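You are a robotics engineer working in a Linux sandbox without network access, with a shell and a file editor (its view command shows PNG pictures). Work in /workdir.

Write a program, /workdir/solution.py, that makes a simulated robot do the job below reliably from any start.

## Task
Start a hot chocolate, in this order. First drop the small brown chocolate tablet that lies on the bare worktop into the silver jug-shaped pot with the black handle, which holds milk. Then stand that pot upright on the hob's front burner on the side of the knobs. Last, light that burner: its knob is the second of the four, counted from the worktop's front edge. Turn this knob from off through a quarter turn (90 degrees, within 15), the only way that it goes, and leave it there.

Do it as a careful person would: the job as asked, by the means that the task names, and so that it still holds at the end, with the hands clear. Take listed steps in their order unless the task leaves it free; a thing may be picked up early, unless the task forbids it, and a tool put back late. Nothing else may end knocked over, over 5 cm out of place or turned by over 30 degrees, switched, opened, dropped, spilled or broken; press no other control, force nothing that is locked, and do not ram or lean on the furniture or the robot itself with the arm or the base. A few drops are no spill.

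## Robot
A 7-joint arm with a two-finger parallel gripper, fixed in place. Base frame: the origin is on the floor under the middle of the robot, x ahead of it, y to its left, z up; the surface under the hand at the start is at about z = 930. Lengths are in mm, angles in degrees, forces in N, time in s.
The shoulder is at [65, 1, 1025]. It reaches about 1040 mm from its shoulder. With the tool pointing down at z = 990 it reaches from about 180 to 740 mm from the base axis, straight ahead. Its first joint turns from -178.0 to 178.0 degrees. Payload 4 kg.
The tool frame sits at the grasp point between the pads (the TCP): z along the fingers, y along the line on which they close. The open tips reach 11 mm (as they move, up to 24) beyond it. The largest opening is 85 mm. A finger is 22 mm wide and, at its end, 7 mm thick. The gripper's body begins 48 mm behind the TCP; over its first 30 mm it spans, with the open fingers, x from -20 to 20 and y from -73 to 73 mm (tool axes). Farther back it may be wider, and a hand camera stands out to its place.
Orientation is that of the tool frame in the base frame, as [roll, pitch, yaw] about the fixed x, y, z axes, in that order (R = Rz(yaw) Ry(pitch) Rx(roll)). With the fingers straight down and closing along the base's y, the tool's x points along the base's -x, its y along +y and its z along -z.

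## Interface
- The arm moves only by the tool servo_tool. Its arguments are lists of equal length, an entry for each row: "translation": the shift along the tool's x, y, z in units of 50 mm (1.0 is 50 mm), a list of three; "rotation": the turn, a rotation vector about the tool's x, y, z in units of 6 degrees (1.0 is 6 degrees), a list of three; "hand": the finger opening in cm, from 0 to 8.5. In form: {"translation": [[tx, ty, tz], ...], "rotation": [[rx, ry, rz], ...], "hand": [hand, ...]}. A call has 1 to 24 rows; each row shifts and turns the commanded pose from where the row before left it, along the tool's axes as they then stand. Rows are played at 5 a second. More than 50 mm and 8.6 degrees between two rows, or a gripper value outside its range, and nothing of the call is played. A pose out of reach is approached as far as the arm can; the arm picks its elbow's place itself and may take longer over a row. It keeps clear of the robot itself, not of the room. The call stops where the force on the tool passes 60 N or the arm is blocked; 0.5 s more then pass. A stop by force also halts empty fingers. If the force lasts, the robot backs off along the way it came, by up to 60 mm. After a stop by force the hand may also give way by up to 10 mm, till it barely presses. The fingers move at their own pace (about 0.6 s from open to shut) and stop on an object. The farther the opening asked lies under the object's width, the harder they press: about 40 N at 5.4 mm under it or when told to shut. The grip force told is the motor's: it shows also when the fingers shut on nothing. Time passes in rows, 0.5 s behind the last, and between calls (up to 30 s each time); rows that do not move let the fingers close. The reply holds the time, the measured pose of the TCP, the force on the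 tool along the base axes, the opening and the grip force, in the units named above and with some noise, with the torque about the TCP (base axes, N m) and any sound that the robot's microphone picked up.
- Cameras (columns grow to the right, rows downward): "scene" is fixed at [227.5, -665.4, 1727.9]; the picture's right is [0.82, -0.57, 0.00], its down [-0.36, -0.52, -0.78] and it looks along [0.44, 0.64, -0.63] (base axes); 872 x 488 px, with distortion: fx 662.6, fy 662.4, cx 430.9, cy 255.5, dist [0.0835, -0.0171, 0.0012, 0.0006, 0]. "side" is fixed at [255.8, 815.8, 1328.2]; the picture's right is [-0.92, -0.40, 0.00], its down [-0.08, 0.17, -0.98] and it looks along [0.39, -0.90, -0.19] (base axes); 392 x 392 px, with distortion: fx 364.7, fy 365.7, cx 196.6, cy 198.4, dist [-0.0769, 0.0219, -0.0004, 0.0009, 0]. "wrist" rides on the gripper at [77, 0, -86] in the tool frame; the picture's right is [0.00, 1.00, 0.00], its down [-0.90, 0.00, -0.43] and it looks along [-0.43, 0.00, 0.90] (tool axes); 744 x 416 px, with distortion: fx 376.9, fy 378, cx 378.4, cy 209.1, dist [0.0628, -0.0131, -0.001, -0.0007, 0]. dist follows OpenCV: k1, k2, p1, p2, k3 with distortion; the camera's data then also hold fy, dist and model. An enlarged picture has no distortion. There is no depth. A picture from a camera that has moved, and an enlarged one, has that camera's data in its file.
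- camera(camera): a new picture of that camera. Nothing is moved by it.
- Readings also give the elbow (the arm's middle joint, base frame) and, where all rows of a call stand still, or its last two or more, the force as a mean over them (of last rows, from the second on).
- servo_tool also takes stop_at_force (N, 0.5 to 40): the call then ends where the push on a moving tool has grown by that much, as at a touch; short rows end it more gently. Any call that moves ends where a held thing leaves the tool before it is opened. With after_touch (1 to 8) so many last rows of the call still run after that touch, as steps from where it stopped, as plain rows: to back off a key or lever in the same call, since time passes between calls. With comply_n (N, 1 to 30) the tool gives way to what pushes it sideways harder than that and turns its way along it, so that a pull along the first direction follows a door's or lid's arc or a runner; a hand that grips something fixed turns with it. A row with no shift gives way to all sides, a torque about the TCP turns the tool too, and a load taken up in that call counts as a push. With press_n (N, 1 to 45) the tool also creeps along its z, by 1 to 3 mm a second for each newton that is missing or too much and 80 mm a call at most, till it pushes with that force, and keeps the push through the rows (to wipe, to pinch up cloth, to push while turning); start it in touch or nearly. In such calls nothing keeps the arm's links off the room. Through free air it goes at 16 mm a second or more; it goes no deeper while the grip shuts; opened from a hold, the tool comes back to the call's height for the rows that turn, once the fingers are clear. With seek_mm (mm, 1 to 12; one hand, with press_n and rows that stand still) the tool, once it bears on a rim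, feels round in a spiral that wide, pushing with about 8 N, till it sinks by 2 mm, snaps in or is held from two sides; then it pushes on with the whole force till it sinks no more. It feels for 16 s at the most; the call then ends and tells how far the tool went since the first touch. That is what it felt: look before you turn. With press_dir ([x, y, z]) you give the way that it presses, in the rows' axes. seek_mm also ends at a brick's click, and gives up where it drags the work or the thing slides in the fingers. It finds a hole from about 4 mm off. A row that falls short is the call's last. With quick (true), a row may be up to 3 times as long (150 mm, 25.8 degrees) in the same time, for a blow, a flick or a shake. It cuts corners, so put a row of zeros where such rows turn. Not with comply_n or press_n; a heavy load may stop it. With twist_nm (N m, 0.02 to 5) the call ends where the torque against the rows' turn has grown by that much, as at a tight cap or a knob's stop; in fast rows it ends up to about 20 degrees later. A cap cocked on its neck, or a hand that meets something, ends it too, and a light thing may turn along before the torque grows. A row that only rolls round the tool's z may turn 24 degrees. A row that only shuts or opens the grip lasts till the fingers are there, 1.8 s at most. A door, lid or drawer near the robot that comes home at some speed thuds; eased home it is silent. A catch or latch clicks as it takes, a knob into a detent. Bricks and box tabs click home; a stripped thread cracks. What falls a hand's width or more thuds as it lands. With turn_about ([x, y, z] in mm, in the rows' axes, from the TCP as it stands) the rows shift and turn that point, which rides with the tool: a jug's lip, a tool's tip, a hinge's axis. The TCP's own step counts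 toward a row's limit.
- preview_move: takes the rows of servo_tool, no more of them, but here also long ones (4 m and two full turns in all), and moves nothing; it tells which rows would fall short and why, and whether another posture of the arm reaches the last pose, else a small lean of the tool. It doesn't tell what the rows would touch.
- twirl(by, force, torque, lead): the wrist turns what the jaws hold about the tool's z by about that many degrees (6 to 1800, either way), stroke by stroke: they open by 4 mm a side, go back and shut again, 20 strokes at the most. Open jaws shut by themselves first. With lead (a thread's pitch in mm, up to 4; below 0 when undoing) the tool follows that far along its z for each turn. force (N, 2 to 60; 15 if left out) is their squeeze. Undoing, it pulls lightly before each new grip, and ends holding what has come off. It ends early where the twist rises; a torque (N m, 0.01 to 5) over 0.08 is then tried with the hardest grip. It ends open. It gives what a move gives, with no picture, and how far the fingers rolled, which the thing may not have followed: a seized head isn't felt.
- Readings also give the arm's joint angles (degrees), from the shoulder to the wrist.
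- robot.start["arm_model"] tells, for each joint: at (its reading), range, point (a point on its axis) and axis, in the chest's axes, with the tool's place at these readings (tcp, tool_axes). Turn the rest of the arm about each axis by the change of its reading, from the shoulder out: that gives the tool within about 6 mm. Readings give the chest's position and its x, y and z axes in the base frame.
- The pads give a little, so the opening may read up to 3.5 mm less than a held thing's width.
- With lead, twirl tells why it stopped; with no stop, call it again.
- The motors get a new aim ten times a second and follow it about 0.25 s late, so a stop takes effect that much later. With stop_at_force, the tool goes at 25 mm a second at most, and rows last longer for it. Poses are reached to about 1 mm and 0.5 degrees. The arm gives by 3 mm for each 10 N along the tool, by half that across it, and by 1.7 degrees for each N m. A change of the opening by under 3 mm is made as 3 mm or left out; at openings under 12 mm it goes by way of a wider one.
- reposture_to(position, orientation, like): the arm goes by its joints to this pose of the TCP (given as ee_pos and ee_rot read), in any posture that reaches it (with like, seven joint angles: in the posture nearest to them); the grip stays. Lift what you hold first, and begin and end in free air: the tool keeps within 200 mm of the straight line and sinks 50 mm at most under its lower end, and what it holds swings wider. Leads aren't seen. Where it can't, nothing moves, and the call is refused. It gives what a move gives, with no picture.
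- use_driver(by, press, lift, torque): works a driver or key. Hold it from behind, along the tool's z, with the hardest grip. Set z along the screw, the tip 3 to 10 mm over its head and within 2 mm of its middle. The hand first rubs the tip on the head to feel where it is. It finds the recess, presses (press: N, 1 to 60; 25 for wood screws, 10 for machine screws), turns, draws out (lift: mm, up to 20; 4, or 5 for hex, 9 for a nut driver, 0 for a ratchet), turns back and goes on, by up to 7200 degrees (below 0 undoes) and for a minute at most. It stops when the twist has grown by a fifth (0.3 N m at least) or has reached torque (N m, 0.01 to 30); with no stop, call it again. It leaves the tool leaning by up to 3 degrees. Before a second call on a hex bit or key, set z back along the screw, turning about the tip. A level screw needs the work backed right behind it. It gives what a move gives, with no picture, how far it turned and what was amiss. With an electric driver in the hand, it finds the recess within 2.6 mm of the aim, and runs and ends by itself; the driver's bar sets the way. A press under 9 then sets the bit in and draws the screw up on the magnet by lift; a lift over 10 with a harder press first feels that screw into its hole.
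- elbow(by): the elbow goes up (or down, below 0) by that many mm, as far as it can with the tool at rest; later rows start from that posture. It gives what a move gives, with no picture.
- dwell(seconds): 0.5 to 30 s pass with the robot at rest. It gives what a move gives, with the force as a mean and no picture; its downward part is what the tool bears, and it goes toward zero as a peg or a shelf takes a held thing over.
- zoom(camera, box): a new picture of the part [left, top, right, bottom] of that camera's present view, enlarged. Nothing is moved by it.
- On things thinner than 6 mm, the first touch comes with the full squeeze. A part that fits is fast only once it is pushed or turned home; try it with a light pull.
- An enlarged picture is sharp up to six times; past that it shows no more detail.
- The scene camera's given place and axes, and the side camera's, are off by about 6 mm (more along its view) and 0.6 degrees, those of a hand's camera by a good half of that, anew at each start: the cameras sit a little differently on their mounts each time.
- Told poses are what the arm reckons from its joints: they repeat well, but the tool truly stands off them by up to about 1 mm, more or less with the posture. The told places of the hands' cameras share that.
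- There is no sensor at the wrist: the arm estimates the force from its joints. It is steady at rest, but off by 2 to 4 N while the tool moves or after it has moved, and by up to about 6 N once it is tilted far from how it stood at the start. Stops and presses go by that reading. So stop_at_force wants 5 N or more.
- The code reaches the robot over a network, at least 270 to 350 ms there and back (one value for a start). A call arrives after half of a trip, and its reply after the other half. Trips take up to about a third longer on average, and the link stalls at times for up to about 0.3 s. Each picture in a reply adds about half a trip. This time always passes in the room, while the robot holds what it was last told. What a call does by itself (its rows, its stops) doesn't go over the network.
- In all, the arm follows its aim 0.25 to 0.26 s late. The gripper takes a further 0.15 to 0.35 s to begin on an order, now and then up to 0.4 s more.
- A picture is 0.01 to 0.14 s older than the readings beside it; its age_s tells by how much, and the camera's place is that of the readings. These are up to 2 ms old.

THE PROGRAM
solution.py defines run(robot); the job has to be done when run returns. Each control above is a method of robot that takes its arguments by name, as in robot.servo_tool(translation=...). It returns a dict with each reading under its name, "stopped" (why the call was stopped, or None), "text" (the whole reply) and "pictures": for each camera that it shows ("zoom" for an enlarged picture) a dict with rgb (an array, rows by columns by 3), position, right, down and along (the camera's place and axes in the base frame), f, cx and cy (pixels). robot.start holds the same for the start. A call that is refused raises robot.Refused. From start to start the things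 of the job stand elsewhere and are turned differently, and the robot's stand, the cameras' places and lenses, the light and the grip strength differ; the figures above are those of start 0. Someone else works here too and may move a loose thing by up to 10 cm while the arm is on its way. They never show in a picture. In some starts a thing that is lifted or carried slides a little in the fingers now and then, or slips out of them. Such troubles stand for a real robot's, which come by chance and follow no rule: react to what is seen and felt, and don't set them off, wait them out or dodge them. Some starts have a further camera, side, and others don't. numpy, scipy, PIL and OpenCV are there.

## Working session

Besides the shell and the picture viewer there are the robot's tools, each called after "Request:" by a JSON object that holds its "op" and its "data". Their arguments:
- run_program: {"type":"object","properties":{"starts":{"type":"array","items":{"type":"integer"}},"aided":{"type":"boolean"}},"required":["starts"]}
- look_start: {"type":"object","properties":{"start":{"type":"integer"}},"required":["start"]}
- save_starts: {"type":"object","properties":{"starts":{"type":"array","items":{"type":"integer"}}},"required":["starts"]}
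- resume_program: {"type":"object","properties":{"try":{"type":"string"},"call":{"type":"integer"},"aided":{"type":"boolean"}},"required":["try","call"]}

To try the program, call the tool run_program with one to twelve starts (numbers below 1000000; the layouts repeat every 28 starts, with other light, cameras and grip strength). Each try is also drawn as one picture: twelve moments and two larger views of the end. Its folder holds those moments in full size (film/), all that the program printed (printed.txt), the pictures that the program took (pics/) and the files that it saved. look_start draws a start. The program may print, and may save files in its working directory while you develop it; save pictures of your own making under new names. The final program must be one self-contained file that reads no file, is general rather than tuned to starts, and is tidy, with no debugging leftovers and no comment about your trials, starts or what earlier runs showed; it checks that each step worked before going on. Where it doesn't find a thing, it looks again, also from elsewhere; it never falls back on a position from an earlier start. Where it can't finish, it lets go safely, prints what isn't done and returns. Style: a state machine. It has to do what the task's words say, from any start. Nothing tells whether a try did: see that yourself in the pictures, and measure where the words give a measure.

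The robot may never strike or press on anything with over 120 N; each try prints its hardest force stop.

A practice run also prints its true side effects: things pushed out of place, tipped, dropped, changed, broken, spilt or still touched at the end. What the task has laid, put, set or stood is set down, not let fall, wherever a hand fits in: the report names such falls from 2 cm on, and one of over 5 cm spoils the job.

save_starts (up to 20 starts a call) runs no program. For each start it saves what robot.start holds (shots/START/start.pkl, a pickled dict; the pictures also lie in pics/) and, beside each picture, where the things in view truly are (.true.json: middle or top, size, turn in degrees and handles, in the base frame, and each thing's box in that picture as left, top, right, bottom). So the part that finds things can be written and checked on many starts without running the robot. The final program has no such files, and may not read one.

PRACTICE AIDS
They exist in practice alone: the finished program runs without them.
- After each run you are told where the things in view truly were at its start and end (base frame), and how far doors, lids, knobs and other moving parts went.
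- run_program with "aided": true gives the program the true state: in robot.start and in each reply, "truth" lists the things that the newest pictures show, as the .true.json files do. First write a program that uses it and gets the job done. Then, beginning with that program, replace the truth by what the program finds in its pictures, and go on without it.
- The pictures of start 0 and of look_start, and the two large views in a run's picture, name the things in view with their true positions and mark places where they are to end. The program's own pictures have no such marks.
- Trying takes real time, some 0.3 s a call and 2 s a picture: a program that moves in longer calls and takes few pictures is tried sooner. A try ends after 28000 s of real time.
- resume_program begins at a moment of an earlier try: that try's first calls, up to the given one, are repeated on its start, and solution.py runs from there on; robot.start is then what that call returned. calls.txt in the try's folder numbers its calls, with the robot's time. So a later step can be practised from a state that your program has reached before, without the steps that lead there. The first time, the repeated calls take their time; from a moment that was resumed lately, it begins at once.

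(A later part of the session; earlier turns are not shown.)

Request:
{"op": "run_program", "data": {"starts": [1,2,4,5,8,9,10,11], "aided": true}}

```text
start 1: the program crashed; ended at 43 s after 20 calls; force stops 0; side effects: none; picture: runs/006_start1/film.png
truly, at the start (base frame, mm): chocolate tablet middle [762.0, -356.0, 940.0], turned 91.0 degrees; chocolate pot middle [454.0, -136.0, 1013.0], turned -53.0 degrees; front right burner top [595.0, 255.0, 980.0], turned -180.0 degrees; front right burner knob middle [660.0, 65.0, 951.0], turned to 0.0 degrees (shut 0.0, open 160.0); front left burner knob middle [560.0, 65.0, 951.0], turned to 0.0 degrees (shut 0.0, open 160.0); back right burner knob middle [760.0, 65.0, 951.0], turned to 0.0 degrees (shut 0.0, open 160.0)
truly, at the end (base frame, mm): chocolate tablet middle [763.0, -363.0, 940.0], turned 80.0 degrees; chocolate pot middle [454.0, -136.0, 1013.0], turned -53.0 degrees; front right burner top [595.0, 255.0, 980.0], turned -180.0 degrees; front right burner knob middle [660.0, 65.0, 951.0], turned to 0.0 degrees (shut 0.0, open 160.0); soap dispenser middle [855.0, -460.0, 984.0], turned -180.0 degrees; soap pump middle [850.0, -466.0, 1059.0], slid to -0.0 (shut 0.0, open 8.0); back right burner knob middle [760.0, 65.0, 951.0], turned to 0.0 degrees (shut 0.0, open 160.0); back left burner knob middle [860.0, 65.0, 951.0], turned to 0.0 degrees (shut 0.0, open 160.0)
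truly, parts that move: front right burner knob turns from 0 (shut) to 160 (open) degrees: 0 at the start, 0 to 0 on the way, 0 at the end; front left burner knob turns from 0 (shut) to 160 (open) degrees: 0 at the start, 0 to 0 on the way, 0 at the end; back right burner knob turns from 0 (shut) to 160 (open) degrees: 0 at the start, 0 to 0 on the way, 0 at the end; back left burner knob turns from 0 (shut) to 160 (open) degrees: 0 at the start, 0 to 0 on the way, 0 at the end; soap pump slides from 0 (shut) to 8 (open) mm: -0 at the start, -0 to -0 on the way, -0 at the end
home t 10.0 [340.6, 0.0, 1185.1, 0.0, 0.1, 0.2] F [0.8, 1.3, -1.1] [-0.14, 0.21, 0.08] w 85.2 0.0 q [2.8, -4.3, 3.0, 85.1, 0.0, 99.0, 0.1] None []
hob t 14.9 [592.1, 134.5, 1128.2, 104.3, 14.2, 3.5] F [-0.3, -0.5, -0.6] [0.06, -0.18, 0.24] w 85.2 0.0 q [6.0, 22.6, -13.4, 65.4, 6.2, 77.9, 86.0] None []
hob t 23.4 [592.2, 134.0, 1127.8, -75.8, 14.5, 3.9] F [0.7, 0.5, -1.6] [0.01, 0.04, 0.13] w 85.2 0.0 q [25.6, 21.7, 19.1, 67.1, -8.7, 77.3, -83.7] None []
potview t 26.8 [469.6, -157.1, 1171.9, -75.7, 0.2, 0.0] F [1.0, -0.5, -1.7] [0.09, 0.35, -0.01] w 85.2 0.0 q [-4.5, 18.3, 26.5, 62.6, -8.3, 100.7, -47.4] None []
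pre t 31.5 [687.8, -356.8, 1007.0, 0.9, 49.8, 0.5] F [1.9, -1.2, 1.6] [-0.01, 0.02, 0.49] w 60.0 0.1 q [-50.8, 38.5, -14.0, 81.1, -48.6, 31.4, 79.5] None []
at t 36.4 [749.7, -356.5, 955.7, 1.1, 50.1, 1.2] F [2.0, -0.8, 0.8] [-0.07, 0.01, 0.35] w 60.5 0.1 q [-45.8, 48.0, -13.6, 72.8, -48.0, 28.3, 78.1] None []
grip t 38.4 [749.3, -356.6, 956.2, 1.4, 49.9, 1.0] F [1.1, -0.5, 0.8] [0.03, -0.15, 0.43] w 35.5 34.7 q [-45.6, 47.8, -13.4, 72.9, -47.8, 28.1, 78.1] None ['mean force: [1.14, -0.51, 0.85]']
lift t 40.1 [749.7, -356.0, 980.3, 1.0, 50.2, 1.1] F [0.5, -0.7, 0.4] [-0.06, -0.04, 0.43] w 35.5 34.4 q [-44.8, 46.0, -11.8, 71.5, -46.7, 30.8, 74.8] None []
   truth tabheld chocolate tablet [762.0, -357.0, 964.0] 91.0 0
TROUBLE there is no clear way for the arm t 40.1 [749.7, -356.0, 980.3, 1.0, 50.2, 1.1] F [0.5, -0.7, 0.4] [-0.06, -0.04, 0.43] w 35.5 34.4 q [-44.8, 46.0, -11.8, 71.5, -46.7, 30.8, 74.8] None []
Traceback (most recent call last):
  File "solution.py", line 548, in run
    def run(robot): Dev(robot).run()
                    ~~~~~~~~~~~~~~^^
  File "solution.py", line 504, in run
    arm.travel(backed_off(g,80));s.log('pre');s.see('wrist','tabpre')
    ~~~~~~~~~~^^^^^^^^^^^^^^^^^^
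  File "solution.py", line 346, in travel
    self.move(self.room.route(self.pose, goal, max(self.width, self.asked_opening)), **options)
              ~~~~~~~~~~~~~~~^^^^^^^^^^^^^^^^^^^^^^^^^^^^^^^^^^^^^^^^^^^^^^^^^^^^^^
  File "solution.py", line 272, in route
    raise Trouble("there is no clear way for the arm")
<run_path>.Trouble: there is no clear way for the arm

start 2: the program ran to its end; ended at 105 s after 51 calls; force stops 0; side effects: none; picture: runs/006_start2/film.png
truly, at the start (base frame, mm): chocolate tablet middle [518.0, -403.0, 940.0], turned -76.0 degrees; chocolate pot middle [493.0, -75.0, 1013.0], turned 85.0 degrees; front right burner top [645.0, 255.0, 980.0], turned -180.0 degrees; front right burner knob middle [710.0, 65.0, 951.0], turned to 0.0 degrees (shut 0.0, open 160.0); front left burner knob middle [610.0, 65.0, 951.0], turned to 0.0 degrees (shut 0.0, open 160.0)
truly, at the end (base frame, mm): chocolate tablet middle [644.0, 250.0, 994.0], turned 23.0 degrees; chocolate pot middle [668.0, 255.0, 1063.0], turned -175.0 degrees; front right burner top [645.0, 255.0, 980.0], turned -180.0 degrees; front right burner knob middle [710.0, 65.0, 951.0], turned to 89.8 degrees (shut 0.0, open 160.0); front left burner knob middle [610.0, 65.0, 951.0], turned to 0.0 degrees (shut 0.0, open 160.0); back right burner knob middle [810.0, 65.0, 951.0], turned to 0.0 degrees (shut 0.0, open 160.0); back left burner knob middle [910.0, 65.0, 951.0], turned to 0.0 degrees (shut 0.0, open 160.0)
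truly, parts that move: front right burner knob turns from 0 (shut) to 160 (open) degrees: 0 at the start, 0 to 89.8 on the way, 89.8 at the end; front left burner knob turns from 0 (shut) to 160 (open) degrees: 0 at the start, 0 to 0 on the way, 0 at the end; back right burner knob turns from 0 (shut) to 160 (open) degrees: 0 at the start, 0 to 0 on the way, 0 at the end; back left burner knob turns from 0 (shut) to 160 (open) degrees: 0 at the start, 0 to 0 on the way, 0 at the end; soap pump slides from 0 (shut) to 8 (open) mm: -0 at the start, -0 to -0 on the way, -0 at the end
-13.1] F [-0.1, -1.3, -3.6] [0.54, 0.05, -0.18] w 2.7 36.2 q [19.3, 13.4, 13.0, 73.5, 10.4, 91.8, 7.5] None []
   truth lifted chocolate tablet [488.0, -51.0, 1015.0] -76.0 1
   truth lifted chocolate pot [492.0, -71.0, 1085.0] 86.0 1
carried t 72.8 [597.0, 234.0, 1151.0, 113.8, 13.2, 5.7] F [0.6, -0.3, -3.6] [-0.04, 0.39, -0.07] w 2.7 36.9 q [19.6, 28.6, -7.8, 51.3, 4.4, 85.9, 88.0] None []
   truth carried chocolate tablet [646.0, 250.0, 1016.0] 24.0 2
   truth carried chocolate pot [668.0, 255.0, 1086.0] -174.0 2
down t 76.1 [596.5, 233.6, 1130.6, 113.8, 13.0, 5.9] F [0.5, 0.6, -0.5] [-0.14, 0.38, -0.09] w 2.7 36.1 q [19.1, 28.2, -8.1, 55.9, 4.3, 81.9, 87.9] stopped in row 10: the force on the tool changed by as much as was asked; the commanded pose now lies on the row's line, as far along as the tool got ["stopped in row 10: the force on the tool changed by as much as was asked; the commanded pose now lies on the row's line, as far along as the tool got"]
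   truth down chocolate tablet [645.0, 250.0, 996.0] 24.0 2
   truth down chocolate pot [668.0, 255.0, 1065.0] -174.0 2
open t 78.4 [596.2, 234.5, 1130.8, 113.8, 13.0, 5.9] F [0.8, 0.6, 1.5] [-0.02, 0.11, -0.2] w 40.2 0.0 q [19.3, 28.2, -8.1, 55.8, 4.3, 82.0, 87.8] None ['mean force: [0.8, 0.6, 1.19]']
off t 80.4 [585.3, 229.4, 1179.5, 113.9, 17.9, 7.9] F [1.1, 0.6, -0.2] [0.08, 0.15, -0.19] w 40.2 0.1 q [18.5, 22.8, -8.7, 56.8, 4.1, 81.0, 87.9] None []
   truth placed chocolate tablet [644.0, 250.0, 994.0] 23.0 0
   truth placed chocolate pot [668.0, 255.0, 1063.0] -175.0 0
preknob t 86.1 [706.8, 65.4, 1024.9, -0.2, 2.9, 0.6] F [0.7, 1.2, 1.6] [-0.18, 0.17, 0.08] w 35.9 0.1 q [9.2, 49.9, 13.6, 33.4, -11.0, 94.5, -2.0] None []
atknob t 90.0 [709.8, 64.7, 976.9, -0.1, 3.1, 0.1] F [0.2, 1.1, 1.1] [-0.11, 0.16, -0.01] w 35.9 0.1 q [10.1, 49.9, 13.4, 42.3, -10.3, 85.5, -1.2] None []
grip t 91.8 [709.7, 65.1, 977.1, 0.1, 3.2, 0.3] F [2.3, 3.7, 2.6] [-0.2, 0.56, -0.02] w 9.0 40.7 q [10.1, 49.8, 13.3, 42.3, -10.4, 85.4, -1.0] None ['mean force: [0.67, 2.18, 1.31]']
turn t 95.0 [709.4, 65.6, 977.1, 45.0, 2.9, 1.2] F [2.2, 1.2, 0.3] [0.79, 0.13, -0.13] w 9.4 41.0 q [7.2, 49.9, 6.2, 41.8, -5.8, 85.5, 41.9] None []
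turn t 98.2 [708.8, 66.0, 977.4, 89.9, 2.6, 0.9] F [4.4, 4.0, 2.5] [0.79, 0.67, -0.15] w 9.4 41.2 q [4.6, 50.4, -2.5, 41.0, 1.3, 86.1, 83.7] None []
end t 104.7 [705.7, 64.3, 1059.4, 89.9, 10.2, 0.6] F [-0.1, -0.5, 0.6] [0.01, 0.09, -0.03] w 35.9 0.0 q [4.8, 42.0, -2.6, 43.3, 2.3, 84.6, 83.3] None []

start 4: the program ran to its end; ended at 96 s after 50 calls; force stops 0; side effects: none; picture: runs/006_start4/film.png
truly, at the start (base frame, mm): chocolate tablet middle [592.0, -384.0, 940.0], turned 102.0 degrees; chocolate pot middle [521.0, -189.0, 1013.0], turned 155.0 degrees; front right burner top [645.0, 205.0, 980.0], turned -180.0 degrees; front right burner knob middle [710.0, 15.0, 951.0], turned to 0.0 degrees (shut 0.0, open 160.0); front left burner knob middle [610.0, 15.0, 951.0], turned to 0.0 degrees (shut 0.0, open 160.0); back right burner knob middle [810.0, 15.0, 951.0], turned to 0.0 degrees (shut 0.0, open 160.0); cutlery top drawer middle [553.0, -192.0, 764.0], slid to 0.0 (shut 0.0, open 340.0)
truly, at the end (base frame, mm): chocolate tablet middle [635.0, 196.0, 994.0], turned 131.0 degrees; chocolate pot middle [669.0, 212.0, 1063.0], turned -166.0 degrees; front right burner top [645.0, 205.0, 980.0], turned -180.0 degrees; front right burner knob middle [710.0, 15.0, 951.0], turned to 90.1 degrees (shut 0.0, open 160.0); front left burner knob middle [610.0, 15.0, 951.0], turned to 0.0 degrees (shut 0.0, open 160.0); back right burner knob middle [810.0, 15.0, 951.0], turned to 0.0 degrees (shut 0.0, open 160.0); back left burner knob middle [910.0, 15.0, 951.0], turned to 0.0 degrees (shut 0.0, open 160.0); cutlery top drawer middle [553.0, -192.0, 764.0], slid to 0.0 (shut 0.0, open 340.0)
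truly, parts that move: front right burner knob turns from 0 (shut) to 160 (open) degrees: 0 at the start, 0 to 90.1 on the way, 90.1 at the end; front left burner knob turns from 0 (shut) to 160 (open) degrees: 0 at the start, 0 to 0 on the way, 0 at the end; back right burner knob turns from 0 (shut) to 160 (open) degrees: 0 at the start, 0 to 0 on the way, 0 at the end; cutlery top drawer slides from 0 (shut) to 340 (open) mm: 0 at the start, 0 to 0 on the way, 0 at the end; back left burner knob turns from 0 (shut) to 160 (open) degrees: 0 at the start, 0 to 0 on the way, 0 at the end; soap pump slides from 0 (shut) to 8 (open) mm: -0 at the start, -0 to -0 on the way, -0 at the end; cutlery second drawer slides from 0 (shut) to 340 (open) mm: 0 at the start, 0 to 0 on the way, 0 at the end
0.5, 1.5, -3.8] [0.06, 0.48, -0.12] w 6.5 25.8 q [2.2, 4.5, 27.1, 84.6, -2.4, 78.1, -87.7] None []
   truth lifted chocolate tablet [500.0, -183.0, 1013.0] 92.0 0
   truth lifted chocolate pot [516.0, -188.0, 1082.0] 154.0 0
carried t 66.9 [595.7, 188.4, 1151.4, -70.6, 13.4, 4.8] F [2.2, 0.1, -3.8] [0.04, 0.58, -0.15] w 6.0 25.3 q [25.4, 25.4, 11.7, 56.4, -6.0, 84.5, -86.2] None []
   truth carried chocolate tablet [636.0, 196.0, 998.0] 130.0 1
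   truth carried chocolate pot [670.0, 211.0, 1068.0] -167.0 1
down t 69.2 [594.5, 188.8, 1147.7, -70.6, 13.8, 4.7] F [1.8, 0.6, -1.2] [0.16, 0.56, -0.18] w 6.0 25.9 q [25.8, 24.8, 11.7, 58.0, -5.7, 83.0, -86.4] stopped in row 5: the force on the tool changed by as much as was asked; the commanded pose now lies on the row's line, as far along as the tool got ["stopped in row 5: the force on the tool changed by as much as was asked; the commanded pose now lies on the row's line, as far along as the tool got"]
   truth down chocolate tablet [635.0, 196.0, 995.0] 130.0 1
   truth down chocolate pot [669.0, 211.0, 1064.0] -167.0 1
open t 71.6 [595.7, 189.0, 1147.8, -70.6, 13.3, 4.7] F [1.0, -1.2, -0.1] [0.37, 0.14, -0.05] w 40.1 0.1 q [25.5, 25.4, 11.7, 56.9, -5.9, 84.0, -86.3] None ['mean force: [1.09, -0.84, -0.1]']
off t 73.7 [583.9, 184.3, 1196.0, -70.7, 18.8, 6.6] F [0.6, 0.4, 0.7] [0.2, 0.16, -0.19] w 40.1 0.1 q [26.2, 19.7, 11.8, 58.3, -5.2, 82.4, -86.7] None []
   truth placed chocolate tablet [635.0, 196.0, 994.0] 131.0 0
   truth placed chocolate pot [669.0, 212.0, 1063.0] -166.0 0
preknob t 78.2 [707.4, 15.3, 1026.2, 0.1, 2.8, 0.2] F [0.8, -0.3, 0.0] [0.11, 0.16, -0.05] w 36.0 0.0 q [1.9, 49.5, 2.6, 33.6, -2.2, 94.1, -0.4] None []
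atknob t 82.0 [708.6, 15.1, 976.3, 0.0, 2.8, 0.2] F [-0.1, 0.1, 1.6] [0.04, -0.1, 0.0] w 36.0 0.0 q [2.0, 49.3, 2.4, 43.1, -2.0, 84.8, -0.3] None []
grip t 84.0 [708.3, 14.8, 976.3, 0.0, 3.3, 0.2] F [-1.1, -1.3, 1.4] [0.11, 0.11, -0.02] w 8.9 25.8 q [2.0, 48.8, 2.4, 44.2, -2.0, 83.7, -0.3] None ['mean force: [-0.88, -0.68, 1.4]']
turn t 87.2 [708.7, 14.3, 976.5, 44.8, 2.5, 0.3] F [-0.5, -1.9, 1.4] [0.35, 0.67, -0.26] w 9.1 25.4 q [-0.9, 50.0, -6.0, 42.1, 4.4, 85.5, 41.7] None []
turn t 90.4 [709.2, 14.2, 976.5, 89.9, 2.6, -0.1] F [-1.2, -1.4, 1.3] [0.16, 0.41, -0.24] w 9.6 25.9 q [-3.3, 50.7, -14.1, 41.7, 11.3, 85.9, 83.8] None []
end t 95.9 [707.1, 13.9, 1060.8, 89.7, 9.9, 0.1] F [1.1, -0.1, -2.0] [0.23, 0.01, -0.12] w 36.0 0.0 q [-4.1, 42.7, -14.8, 42.7, 10.9, 85.6, 83.8] None []

start 5: the program ran to its end; ended at 101 s after 50 calls; force stops 0; side effects: none; picture: runs/006_start5/film.png
truly, at the start (base frame, mm): chocolate tablet middle [577.0, -236.0, 940.0], turned -22.0 degrees; chocolate pot middle [405.0, -185.0, 1013.0], turned -9.0 degrees; front right burner top [595.0, 205.0, 980.0], turned -180.0 degrees; front right burner knob middle [660.0, 15.0, 951.0], turned to 0.0 degrees (shut 0.0, open 160.0); front left burner knob middle [560.0, 15.0, 951.0], turned to 0.0 degrees (shut 0.0, open 160.0); back right burner knob middle [760.0, 15.0, 951.0], turned to 0.0 degrees (shut 0.0, open 160.0)
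truly, at the end (base frame, mm): chocolate tablet middle [599.0, 205.0, 994.0], turned -39.0 degrees; chocolate pot middle [573.0, 215.0, 1063.0], turned -25.0 degrees; front right burner top [595.0, 205.0, 980.0], turned -180.0 degrees; front right burner knob middle [660.0, 15.0, 951.0], turned to 89.8 degrees (shut 0.0, open 160.0); front left burner knob middle [560.0, 15.0, 951.0], turned to 0.0 degrees (shut 0.0, open 160.0); back right burner knob middle [760.0, 15.0, 951.0], turned to 0.0 degrees (shut 0.0, open 160.0); back left burner knob middle [860.0, 15.0, 951.0], turned to 0.0 degrees (shut 0.0, open 160.0)
truly, parts that move: front right burner knob turns from 0 (shut) to 160 (open) degrees: 0 at the start, 0 to 89.8 on the way, 89.8 at the end; front left burner knob turns from 0 (shut) to 160 (open) degrees: 0 at the start, 0 to 0 on the way, 0 at the end; back right burner knob turns from 0 (shut) to 160 (open) degrees: 0 at the start, 0 to 0 on the way, 0 at the end; back left burner knob turns from 0 (shut) to 160 (open) degrees: 0 at the start, 0 to 0 on the way, 0 at the end; soap pump slides from 0 (shut) to 8 (open) mm: -0 at the start, -0 to -0 on the way, -0 at the end
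 0.06, 0.02] w 5.2 29.5 q [-21.6, 7.7, 26.5, 81.1, -16.5, 89.8, -9.6] None []
   truth lifted chocolate tablet [438.0, -187.0, 1015.0] -28.0 1
   truth lifted chocolate pot [409.0, -185.0, 1083.0] -14.0 1
carried t 69.3 [546.1, 186.5, 1152.4, -68.8, 13.3, 5.4] F [-1.7, -0.4, -5.5] [-0.17, -0.24, 0.04] w 5.2 29.5 q [23.5, 18.0, 4.3, 67.0, -2.0, 80.8, -88.2] None []
   truth carried chocolate tablet [599.0, 205.0, 1017.0] -39.0 2
   truth carried chocolate pot [573.0, 214.0, 1085.0] -25.0 2
down t 72.6 [545.8, 186.2, 1130.9, -68.8, 13.3, 5.3] F [-0.3, -0.3, -3.9] [-0.11, 0.01, 0.22] w 5.2 29.6 q [23.5, 17.8, 4.3, 71.2, -1.9, 76.7, -88.2] stopped in row 10: the force on the tool changed by as much as was asked; the commanded pose now lies on the row's line, as far along as the tool got ["stopped in row 10: the force on the tool changed by as much as was asked; the commanded pose now lies on the row's line, as far along as the tool got"]
   truth down chocolate tablet [599.0, 205.0, 995.0] -39.0 1
   truth down chocolate pot [572.0, 214.0, 1064.0] -25.0 1
open t 75.4 [546.2, 186.1, 1130.9, -69.2, 13.2, 5.1] F [0.0, -0.2, 0.4] [-0.11, -0.1, 0.19] w 40.0 0.1 q [23.7, 18.0, 4.4, 70.9, -1.7, 77.0, -88.8] None ['mean force: [-0.08, -0.24, -0.88]']
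off t 77.4 [534.9, 182.0, 1179.0, -69.3, 18.7, 6.9] F [-0.9, -0.1, -0.4] [0.05, -0.17, 0.04] w 40.0 0.0 q [24.1, 12.3, 4.3, 71.4, -1.0, 76.3, -89.2] None []
   truth placed chocolate tablet [599.0, 205.0, 994.0] -39.0 0
   truth placed chocolate pot [573.0, 215.0, 1063.0] -25.0 0
preknob t 81.9 [659.9, 15.9, 1025.3, 0.2, -0.1, 0.3] F [-0.7, -0.3, -0.4] [0.08, -0.08, 0.19] w 36.0 0.0 q [2.3, 42.8, 2.9, 46.9, -2.3, 90.4, -0.1] None []
atknob t 86.0 [660.3, 15.1, 976.0, 0.1, -0.1, 0.3] F [0.1, 0.1, -1.0] [-0.08, -0.02, 0.1] w 36.0 0.1 q [2.3, 43.4, 2.8, 54.7, -2.2, 82.0, 0.1] None []
grip t 88.0 [660.0, 14.4, 975.9, -0.0, -0.1, 0.3] F [0.0, 0.0, 0.5] [-0.22, 0.17, 0.11] w 8.8 31.4 q [2.3, 43.4, 2.8, 54.8, -2.2, 81.9, 0.1] None ['mean force: [-0.11, 0.33, -0.1]']
turn t 91.3 [659.9, 14.6, 975.8, 44.6, 0.2, -0.5] F [-1.7, -2.8, -0.5] [-0.15, -0.08, -0.03] w 9.2 30.6 q [-1.4, 43.6, -6.7, 54.9, 5.1, 81.6, 40.3] None []
turn t 94.5 [660.1, 14.4, 975.9, 89.9, -0.1, -0.1] F [-3.6, -3.1, -0.1] [-0.26, -0.11, -0.15] w 9.2 30.5 q [-5.7, 44.7, -16.7, 54.1, 11.8, 82.6, 82.0] None []
end t 100.8 [659.6, 16.2, 1060.0, 90.6, -0.1, -0.1] F [0.6, -0.2, -1.4] [0.07, 0.02, 0.07] w 35.6 0.0 q [-4.0, 44.3, -16.6, 39.3, 11.7, 97.6, 84.1] None []

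start 8: the program ran to its end; ended at 102 s after 50 calls; force stops 0; side effects: none; picture: runs/006_start8/film.png
truly, at the start (base frame, mm): chocolate tablet middle [715.0, -105.0, 940.0], turned -159.0 degrees; chocolate pot middle [521.0, -168.0, 1013.0], turned 8.0 degrees; front right burner top [695.0, 205.0, 980.0], turned -180.0 degrees; front right burner knob middle [760.0, 15.0, 951.0], turned to 0.0 degrees (shut 0.0, open 160.0); front left burner knob middle [660.0, 15.0, 951.0], turned to 0.0 degrees (shut 0.0, open 160.0)
truly, at the end (base frame, mm): chocolate tablet middle [719.0, 195.0, 994.0], turned -66.0 degrees; chocolate pot middle [676.0, 216.0, 1063.0], turned -35.0 degrees; front right burner top [695.0, 205.0, 980.0], turned -180.0 degrees; front right burner knob middle [760.0, 15.0, 951.0], turned to 90.2 degrees (shut 0.0, open 160.0); front left burner knob middle [660.0, 15.0, 951.0], turned to 0.0 degrees (shut 0.0, open 160.0); back right burner knob middle [860.0, 15.0, 951.0], turned to 0.0 degrees (shut 0.0, open 160.0); back left burner knob middle [960.0, 15.0, 951.0], turned to 0.0 degrees (shut 0.0, open 160.0); cutlery top drawer middle [603.0, -192.0, 764.0], slid to 0.0 (shut 0.0, open 340.0)
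truly, parts that move: front right burner knob turns from 0 (shut) to 160 (open) degrees: 0 at the start, 0 to 90.2 on the way, 90.2 at the end; front left burner knob turns from 0 (shut) to 160 (open) degrees: 0 at the start, 0 to 0 on the way, 0 at the end; back right burner knob turns from 0 (shut) to 160 (open) degrees: 0 at the start, 0 to 0 on the way, 0 at the end; back left burner knob turns from 0 (shut) to 160 (open) degrees: 0 at the start, 0 to 0 on the way, 0 at the end; cutlery top drawer slides from 0 (shut) to 340 (open) mm: 0 at the start, 0 to 0 on the way, 0 at the end; cutlery second drawer slides from 0 (shut) to 340 (open) mm: 0 at the start, 0 to 0 on the way, 0 at the end
, -0.29] w 4.4 26.1 q [-27.0, 24.6, 10.4, 57.7, -18.0, 97.4, -4.9] None []
   truth lifted chocolate tablet [570.0, -160.0, 1013.0] -32.0 178
   truth lifted chocolate pot [524.0, -168.0, 1083.0] 0.0 2
carried t 71.1 [647.6, 189.6, 1150.6, -72.1, 13.7, 4.4] F [-0.8, 1.4, -4.5] [-0.27, 0.15, -0.03] w 4.4 26.5 q [22.1, 34.0, 11.1, 42.1, -7.2, 90.0, -86.6] None []
   truth carried chocolate tablet [719.0, 197.0, 1015.0] -65.0 178
   truth carried chocolate pot [677.0, 216.0, 1084.0] -34.0 2
down t 74.4 [646.9, 189.5, 1130.3, -72.1, 13.7, 4.4] F [-0.3, 2.0, -3.6] [-0.26, 0.0, 0.02] w 4.4 26.4 q [22.5, 33.1, 11.1, 47.5, -7.0, 85.5, -86.4] stopped in row 10: the force on the tool changed by as much as was asked; the commanded pose now lies on the row's line, as far along as the tool got ["stopped in row 10: the force on the tool changed by as much as was asked; the commanded pose now lies on the row's line, as far along as the tool got"]
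   truth down chocolate tablet [719.0, 195.0, 995.0] -66.0 179
   truth down chocolate pot [676.0, 215.0, 1063.0] -35.0 1
open t 76.7 [647.0, 189.0, 1130.4, -72.5, 13.7, 4.1] F [-1.3, 1.1, -0.9] [-0.25, -0.16, -0.18] w 40.0 0.1 q [22.7, 33.2, 11.2, 47.3, -6.8, 85.7, -86.8] None ['mean force: [-1.01, 1.37, -1.02]']
off t 78.7 [635.5, 185.1, 1179.0, -72.6, 18.8, 5.8] F [-0.4, 1.9, -1.9] [-0.31, -0.3, -0.07] w 40.0 0.1 q [23.3, 27.4, 11.4, 49.5, -6.4, 83.8, -87.0] None []
   truth placed chocolate tablet [719.0, 195.0, 994.0] -66.0 180
   truth placed chocolate pot [676.0, 216.0, 1063.0] -35.0 0
preknob t 83.4 [750.4, 15.6, 1026.9, 0.4, 9.2, 0.3] F [0.2, 0.8, -0.4] [-0.2, 0.23, -0.05] w 36.0 0.0 q [1.2, 51.6, 0.5, 29.9, -0.5, 89.2, -0.5] None []
atknob t 87.3 [757.2, 14.5, 978.0, -0.1, 9.3, 0.2] F [0.7, 0.2, -0.4] [-0.16, 0.06, 0.07] w 36.0 0.1 q [1.2, 52.3, 0.5, 37.4, -0.5, 81.0, -1.0] None []
grip t 89.1 [757.2, 14.8, 978.0, -0.1, 9.3, 0.2] F [1.0, 0.4, -0.4] [-0.08, -0.23, 0.03] w 8.8 28.9 q [1.2, 52.3, 0.5, 37.4, -0.5, 81.0, -1.0] None ['mean force: [0.79, 0.34, -0.06]']
turn t 92.3 [757.5, 15.0, 977.9, 44.5, 8.3, 0.8] F [1.4, -1.2, 0.2] [0.48, -0.06, -0.03] w 10.0 28.7 q [-1.1, 53.9, -6.9, 34.5, 5.1, 83.5, 41.7] None []
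turn t 95.8 [757.3, 15.3, 977.4, 89.9, 8.8, -0.0] F [-2.1, 2.6, -1.6] [0.21, 0.28, -0.11] w 10.9 28.9 q [-2.6, 53.7, -13.8, 35.7, 12.0, 82.6, 84.5] None []
end t 101.3 [749.9, 15.1, 1060.5, 89.9, 20.2, 0.3] F [1.0, 0.0, -1.9] [-0.25, 0.07, -0.06] w 36.4 0.1 q [-4.8, 40.7, -14.9, 49.4, 11.7, 70.8, 83.1] None []

start 9: the program crashed; ended at 42 s after 20 calls; force stops 0; side effects: none; picture: runs/006_start9/film.png
truly, at the start (base frame, mm): chocolate tablet middle [852.0, -314.0, 940.0], turned 46.0 degrees; chocolate pot middle [539.0, -69.0, 1013.0], turned -163.0 degrees; front right burner top [695.0, 255.0, 980.0], turned -180.0 degrees; front right burner knob middle [760.0, 65.0, 951.0], turned to 0.0 degrees (shut 0.0, open 160.0); front left burner knob middle [660.0, 65.0, 951.0], turned to 0.0 degrees (shut 0.0, open 160.0); cutlery top drawer middle [603.0, -142.0, 764.0], slid to 0.0 (shut 0.0, open 340.0)
truly, at the end (base frame, mm): chocolate tablet middle [854.0, -301.0, 940.0], turned 12.0 degrees; chocolate pot middle [539.0, -69.0, 1013.0], turned -163.0 degrees; front right burner top [695.0, 255.0, 980.0], turned -180.0 degrees; front right burner knob middle [760.0, 65.0, 951.0], turned to 0.0 degrees (shut 0.0, open 160.0); soap dispenser middle [955.0, -484.0, 984.0], turned -180.0 degrees; soap pump middle [950.0, -490.0, 1059.0], slid to -0.0 (shut 0.0, open 8.0); cutlery top drawer middle [603.0, -142.0, 764.0], slid to 0.0 (shut 0.0, open 340.0); back right burner knob middle [860.0, 65.0, 951.0], turned to 0.0 degrees (shut 0.0, open 160.0); back left burner knob middle [960.0, 65.0, 951.0], turned to 0.0 degrees (shut 0.0, open 160.0); kitchen hot tap middle [994.0, -677.0, 996.0], turned to 0.0 degrees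 (shut 0.0, open 75.0); front left burner knob middle [660.0, 65.0, 951.0], turned to 0.0 degrees (shut 0.0, open 160.0)
truly, parts that move: front right burner knob turns from 0 (shut) to 160 (open) degrees: 0 at the start, 0 to 0 on the way, 0 at the end; front left burner knob turns from 0 (shut) to 160 (open) degrees: 0 at the start, 0 to 0 on the way, 0 at the end; cutlery top drawer slides from 0 (shut) to 340 (open) mm: 0 at the start, 0 to 0 on the way, 0 at the end; back right burner knob turns from 0 (shut) to 160 (open) degrees: 0 at the start, 0 to 0 on the way, 0 at the end; back left burner knob turns from 0 (shut) to 160 (open) degrees: 0 at the start, 0 to 0 on the way, 0 at the end; soap pump slides from 0 (shut) to 8 (open) mm: -0 at the start, -0 to -0 on the way, -0 at the end; kitchen hot tap turns from 0 (shut) to 75 (open) degrees: 0 at the start, 0 to 0 on the way, 0 at the end
home t 10.7 [340.2, 0.3, 1185.3, 0.1, -0.1, -0.1] F [2.3, 1.9, -1.6] [-0.39, 0.21, -0.18] w 85.1 0.0 q [5.2, -4.2, 4.8, 85.0, 0.4, 99.3, -0.3] None []
hob t 15.6 [692.0, 135.3, 1129.7, 102.0, 14.9, 3.2] F [-0.4, -2.3, -1.5] [0.44, -0.31, 0.23] w 85.1 0.0 q [7.2, 38.8, -13.9, 38.2, 10.0, 88.5, 86.1] None []
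hob t 24.0 [692.5, 135.5, 1129.7, -78.2, 14.5, 3.2] F [0.4, -1.3, -1.9] [0.04, -0.19, 0.07] w 85.1 0.1 q [17.3, 38.5, 15.8, 38.2, -11.4, 89.4, -85.7] None []
potview t 27.4 [514.2, -78.2, 1170.5, -77.8, 0.4, 0.1] F [1.7, 0.9, -0.9] [-0.12, 0.07, 0.03] w 85.1 0.0 q [0.6, 21.1, 18.4, 58.1, -6.8, 101.4, -62.6] None []
pre t 31.0 [797.6, -263.7, 1004.6, -44.0, 35.5, -34.9] F [0.5, -0.6, 1.4] [0.28, -0.05, 0.03] w 60.0 0.1 q [3.2, 44.8, 25.8, 70.9, 20.1, 26.1, -50.1] None []
at t 35.8 [842.9, -306.0, 955.9, -44.0, 36.2, -34.8] F [0.3, -0.8, 0.4] [0.13, -0.08, 0.08] w 60.0 0.2 q [-3.5, 54.3, 22.5, 60.0, 17.9, 25.2, -47.5] None []
grip t 37.9 [843.1, -305.8, 956.1, -43.9, 36.3, -34.8] F [0.4, -0.7, 0.9] [0.16, -0.03, 0.05] w 35.3 33.9 q [-3.5, 54.3, 22.5, 60.0, 17.9, 25.2, -47.5] None ['mean force: [0.44, -0.63, 0.63]']
lift t 39.5 [842.9, -306.3, 980.7, -44.5, 35.6, -34.8] F [3.5, -1.7, -1.6] [0.3, 0.12, -0.16] w 35.3 34.1 q [-4.3, 52.9, 21.1, 57.2, 17.3, 29.5, -45.6] None []
   truth tabheld chocolate tablet [852.0, -314.0, 965.0] 45.0 1
TROUBLE there is no clear way for the arm t 39.5 [842.9, -306.3, 980.7, -44.5, 35.6, -34.8] F [3.5, -1.7, -1.6] [0.3, 0.12, -0.16] w 35.3 34.1 q [-4.3, 52.9, 21.1, 57.2, 17.3, 29.5, -45.6] None []
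Traceback (most recent call last):
  File "solution.py", line 548, in run
    def run(robot): Dev(robot).run()
                    ~~~~~~~~~~~~~~^^
  File "solution.py", line 504, in run
    arm.travel(backed_off(g,80));s.log('pre');s.see('wrist','tabpre')
    ~~~~~~~~~~^^^^^^^^^^^^^^^^^^
  File "solution.py", line 346, in travel
    self.move(self.room.route(self.pose, goal, max(self.width, self.asked_opening)), **options)
              ~~~~~~~~~~~~~~~^^^^^^^^^^^^^^^^^^^^^^^^^^^^^^^^^^^^^^^^^^^^^^^^^^^^^^
  File "solution.py", line 272, in route
    raise Trouble("there is no clear way for the arm")
<run_path>.Trouble: there is no clear way for the arm

start 10: the program ran to its end; ended at 97 s after 50 calls; force stops 0; side effects: none; picture: runs/006_start10/film.png
truly, at the start (base frame, mm): chocolate tablet middle [596.0, -91.0, 940.0], turned 138.0 degrees; chocolate pot middle [424.0, -126.0, 1013.0], turned -18.0 degrees; front right burner top [595.0, 255.0, 980.0], turned -180.0 degrees; front right burner knob middle [660.0, 65.0, 951.0], turned to 0.0 degrees (shut 0.0, open 160.0); front left burner knob middle [560.0, 65.0, 951.0], turned to 0.0 degrees (shut 0.0, open 160.0); back right burner knob middle [760.0, 65.0, 951.0], turned to 0.0 degrees (shut 0.0, open 160.0); back left burner knob middle [860.0, 65.0, 951.0], turned to 0.0 degrees (shut 0.0, open 160.0)
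truly, at the end (base frame, mm): chocolate tablet middle [599.0, 252.0, 994.0], turned 132.0 degrees; chocolate pot middle [579.0, 266.0, 1063.0], turned -29.0 degrees; front right burner top [595.0, 255.0, 980.0], turned -180.0 degrees; front right burner knob middle [660.0, 65.0, 951.0], turned to 90.1 degrees (shut 0.0, open 160.0); front left burner knob middle [560.0, 65.0, 951.0], turned to 0.0 degrees (shut 0.0, open 160.0); back right burner knob middle [760.0, 65.0, 951.0], turned to 0.0 degrees (shut 0.0, open 160.0); back left burner knob middle [860.0, 65.0, 951.0], turned to 0.0 degrees (shut 0.0, open 160.0)
truly, parts that move: front right burner knob turns from 0 (shut) to 160 (open) degrees: 0 at the start, 0 to 90.1 on the way, 90.1 at the end; front left burner knob turns from 0 (shut) to 160 (open) degrees: 0 at the start, 0 to 0 on the way, 0 at the end; back right burner knob turns from 0 (shut) to 160 (open) degrees: 0 at the start, 0 to 0 on the way, 0 at the end; back left burner knob turns from 0 (shut) to 160 (open) degrees: 0 at the start, 0 to 0 on the way, 0 at the end; cutlery second drawer slides from 0 (shut) to 340 (open) mm: 0 at the start, 0 to 0 on the way, 0 at the end
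0, -4.6] [-0.26, 0.33, 0.07] w 2.8 29.5 q [-11.8, 4.1, 25.7, 84.9, -14.2, 86.5, -21.3] None []
   truth lifted chocolate tablet [453.0, -137.0, 1014.0] 137.0 1
   truth lifted chocolate pot [427.0, -127.0, 1083.0] -23.0 1
carried t 68.0 [548.3, 232.7, 1153.7, -64.5, 12.8, 6.4] F [0.5, -0.5, -3.7] [-0.03, 0.13, 0.21] w 2.8 29.7 q [28.6, 21.1, 5.8, 62.3, -2.9, 82.4, -87.9] None []
   truth carried chocolate tablet [599.0, 252.0, 1008.0] 132.0 2
   truth carried chocolate pot [577.0, 265.0, 1076.0] -29.0 2
down t 70.8 [548.6, 232.4, 1141.4, -64.5, 12.9, 6.5] F [0.8, 1.4, -1.3] [-0.31, 0.25, 0.21] w 2.8 29.9 q [28.6, 20.9, 5.7, 64.9, -2.9, 79.9, -87.9] stopped in row 8: the force on the tool changed by as much as was asked; the commanded pose now lies on the row's line, as far along as the tool got ["stopped in row 8: the force on the tool changed by as much as was asked; the commanded pose now lies on the row's line, as far along as the tool got"]
   truth down chocolate tablet [599.0, 252.0, 996.0] 132.0 2
   truth down chocolate pot [577.0, 265.0, 1064.0] -29.0 2
open t 73.2 [548.6, 232.3, 1141.5, -64.5, 12.9, 6.5] F [0.3, 1.3, 0.0] [-0.09, -0.05, 0.01] w 40.0 0.0 q [28.6, 20.9, 5.7, 64.9, -2.9, 80.0, -87.8] None ['mean force: [0.58, 1.32, -0.05]']
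off t 75.2 [536.8, 227.5, 1189.7, -64.5, 18.1, 8.8] F [0.2, 1.4, 0.2] [-0.07, -0.03, -0.14] w 40.0 0.1 q [29.1, 15.3, 5.7, 65.7, -2.3, 79.0, -88.3] None []
   truth placed chocolate tablet [599.0, 252.0, 994.0] 132.0 0
   truth placed chocolate pot [579.0, 266.0, 1063.0] -29.0 0
preknob t 79.4 [660.0, 65.1, 1026.2, -0.2, -0.1, 0.2] F [0.0, 0.9, 0.9] [-0.12, 0.12, -0.05] w 36.0 0.1 q [5.9, 43.5, -0.1, 45.5, -0.1, 91.0, -6.2] None []
atknob t 83.3 [660.0, 64.5, 975.9, 0.1, 0.1, -0.1] F [0.6, 0.5, 1.2] [-0.02, 0.1, -0.07] w 36.0 0.0 q [6.0, 43.9, -0.2, 53.9, 0.2, 82.1, -6.1] None []
grip t 85.1 [659.9, 64.8, 975.7, 0.1, 0.1, 0.0] F [1.1, 1.6, 1.2] [-0.04, 0.17, -0.05] w 8.8 33.7 q [6.0, 43.9, -0.2, 53.9, 0.2, 82.1, -6.1] None ['mean force: [0.84, 1.03, 1.31]']
turn t 88.3 [660.0, 64.6, 975.7, 44.9, -0.0, 0.0] F [-0.1, 0.3, 1.4] [-0.02, -0.28, -0.22] w 8.8 33.8 q [2.0, 44.5, -9.8, 53.6, 7.0, 82.4, 35.0] None []
turn t 91.5 [660.2, 64.5, 975.7, 90.1, 0.1, -0.1] F [0.1, -2.5, -0.4] [0.08, 0.21, -0.06] w 8.8 33.4 q [-1.8, 45.4, -19.3, 53.4, 13.9, 83.0, 76.3] None []
end t 96.8 [659.7, 64.9, 1060.2, 90.1, -0.3, 0.2] F [-0.2, 1.2, -0.9] [-0.07, -0.01, -0.02] w 35.6 0.1 q [0.1, 45.4, -19.1, 37.4, 13.4, 98.8, 78.4] None []

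start 11: the program crashed; ended at 44 s after 20 calls; force stops 0; side effects: none; picture: runs/006_start11/film.png
truly, at the start (base frame, mm): chocolate tablet middle [830.0, -321.0, 940.0], turned -147.0 degrees; chocolate pot middle [455.0, -132.0, 1013.0], turned -45.0 degrees; front right burner top [645.0, 205.0, 980.0], turned -180.0 degrees; front right burner knob middle [710.0, 15.0, 951.0], turned to 0.0 degrees (shut 0.0, open 160.0); front left burner knob middle [610.0, 15.0, 951.0], turned to 0.0 degrees (shut 0.0, open 160.0)
truly, at the end (base frame, mm): chocolate tablet middle [831.0, -321.0, 940.0], turned -147.0 degrees; chocolate pot middle [455.0, -132.0, 1013.0], turned -45.0 degrees; front right burner top [645.0, 205.0, 980.0], turned -180.0 degrees; front right burner knob middle [710.0, 15.0, 951.0], turned to 0.0 degrees (shut 0.0, open 160.0); soap dispenser middle [936.0, -565.0, 984.0], turned -180.0 degrees; back right burner knob middle [810.0, 15.0, 951.0], turned to 0.0 degrees (shut 0.0, open 160.0); back left burner knob middle [910.0, 15.0, 951.0], turned to 0.0 degrees (shut 0.0, open 160.0); front left burner knob middle [610.0, 15.0, 951.0], turned to 0.0 degrees (shut 0.0, open 160.0)
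truly, parts that move: front right burner knob turns from 0 (shut) to 160 (open) degrees: 0 at the start, 0 to 0 on the way, 0 at the end; front left burner knob turns from 0 (shut) to 160 (open) degrees: 0 at the start, 0 to 0 on the way, 0 at the end; back right burner knob turns from 0 (shut) to 160 (open) degrees: 0 at the start, 0 to 0 on the way, 0 at the end; back left burner knob turns from 0 (shut) to 160 (open) degrees: 0 at the start, 0 to 0 on the way, 0 at the end
 11.3 [339.9, -0.5, 1184.8, -0.0, 0.1, -0.1] F [-0.1, -0.6, 0.0] [0.09, -0.07, 0.14] w 85.2 0.2 q [5.8, -4.4, 5.4, 85.3, 0.6, 99.0, -0.3] None []
hob t 16.1 [641.6, 89.4, 1128.6, 98.5, 14.6, 2.3] F [-2.5, -1.0, -0.3] [0.0, -0.47, 0.07] w 85.2 0.0 q [2.3, 28.5, -12.3, 56.1, 6.9, 81.1, 85.9] None []
hob t 24.7 [641.6, 89.1, 1129.6, -81.4, 15.1, 2.0] F [-1.2, -1.3, 1.0] [0.15, -0.28, 0.11] w 85.2 0.1 q [20.1, 27.9, 21.9, 57.5, -11.7, 81.1, -83.0] None []
potview t 28.2 [473.8, -151.0, 1170.2, -81.2, -0.2, 0.3] F [0.3, -0.1, 0.6] [0.03, -0.02, -0.08] w 85.2 0.1 q [-3.8, 18.9, 26.6, 62.1, -8.5, 101.1, -53.7] None []
pre t 32.2 [790.8, -260.1, 1008.0, -57.2, 27.2, -42.2] F [-1.6, -0.2, -0.5] [-0.16, -0.42, 0.25] w 60.0 0.1 q [9.3, 49.6, 33.9, 63.2, 18.8, 39.0, -62.3] None []
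at t 37.3 [823.3, -310.3, 954.8, -56.7, 27.4, -41.9] F [-4.3, 1.5, 0.3] [-0.12, -0.47, 0.31] w 60.0 0.1 q [2.0, 57.7, 31.2, 55.1, 16.6, 36.6, -59.9] None []
grip t 39.2 [823.1, -310.4, 955.8, -57.1, 27.2, -42.1] F [-3.7, 1.1, -0.5] [-0.21, -0.53, 0.29] w 35.5 29.6 q [2.1, 57.8, 31.4, 54.8, 16.6, 37.0, -60.2] None ['mean force: [-4.0, 0.94, -0.21]']
lift t 40.8 [823.6, -310.5, 980.6, -57.2, 27.1, -42.1] F [-3.2, -0.7, -2.7] [-0.23, -0.45, 0.36] w 35.5 29.9 q [1.5, 56.3, 30.6, 52.7, 16.3, 39.8, -58.2] None []
   truth tabheld chocolate tablet [831.0, -321.0, 965.0] -147.0 0
TROUBLE there is no clear way for the arm t 40.8 [823.6, -310.5, 980.6, -57.2, 27.1, -42.1] F [-3.2, -0.7, -2.7] [-0.23, -0.45, 0.36] w 35.5 29.9 q [1.5, 56.3, 30.6, 52.7, 16.3, 39.8, -58.2] None []
   truth lost chocolate tablet [831.0, -321.0, 964.0] -147.0 0
Traceback (most recent call last):
  File "solution.py", line 548, in run
    def run(robot): Dev(robot).run()
                    ~~~~~~~~~~~~~~^^
  File "solution.py", line 504, in run
    arm.travel(backed_off(g,80));s.log('pre');s.see('wrist','tabpre')
    ~~~~~~~~~~^^^^^^^^^^^^^^^^^^
  File "solution.py", line 346, in travel
    self.move(self.room.route(self.pose, goal, max(self.width, self.asked_opening)), **options)
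              ~~~~~~~~~~~~~~~^^^^^^^^^^^^^^^^^^^^^^^^^^^^^^^^^^^^^^^^^^^^^^^^^^^^^^
  File "solution.py", line 272, in route
    raise Trouble("there is no clear way for the arm")
<run_path>.Trouble: there is no clear way for the arm
```

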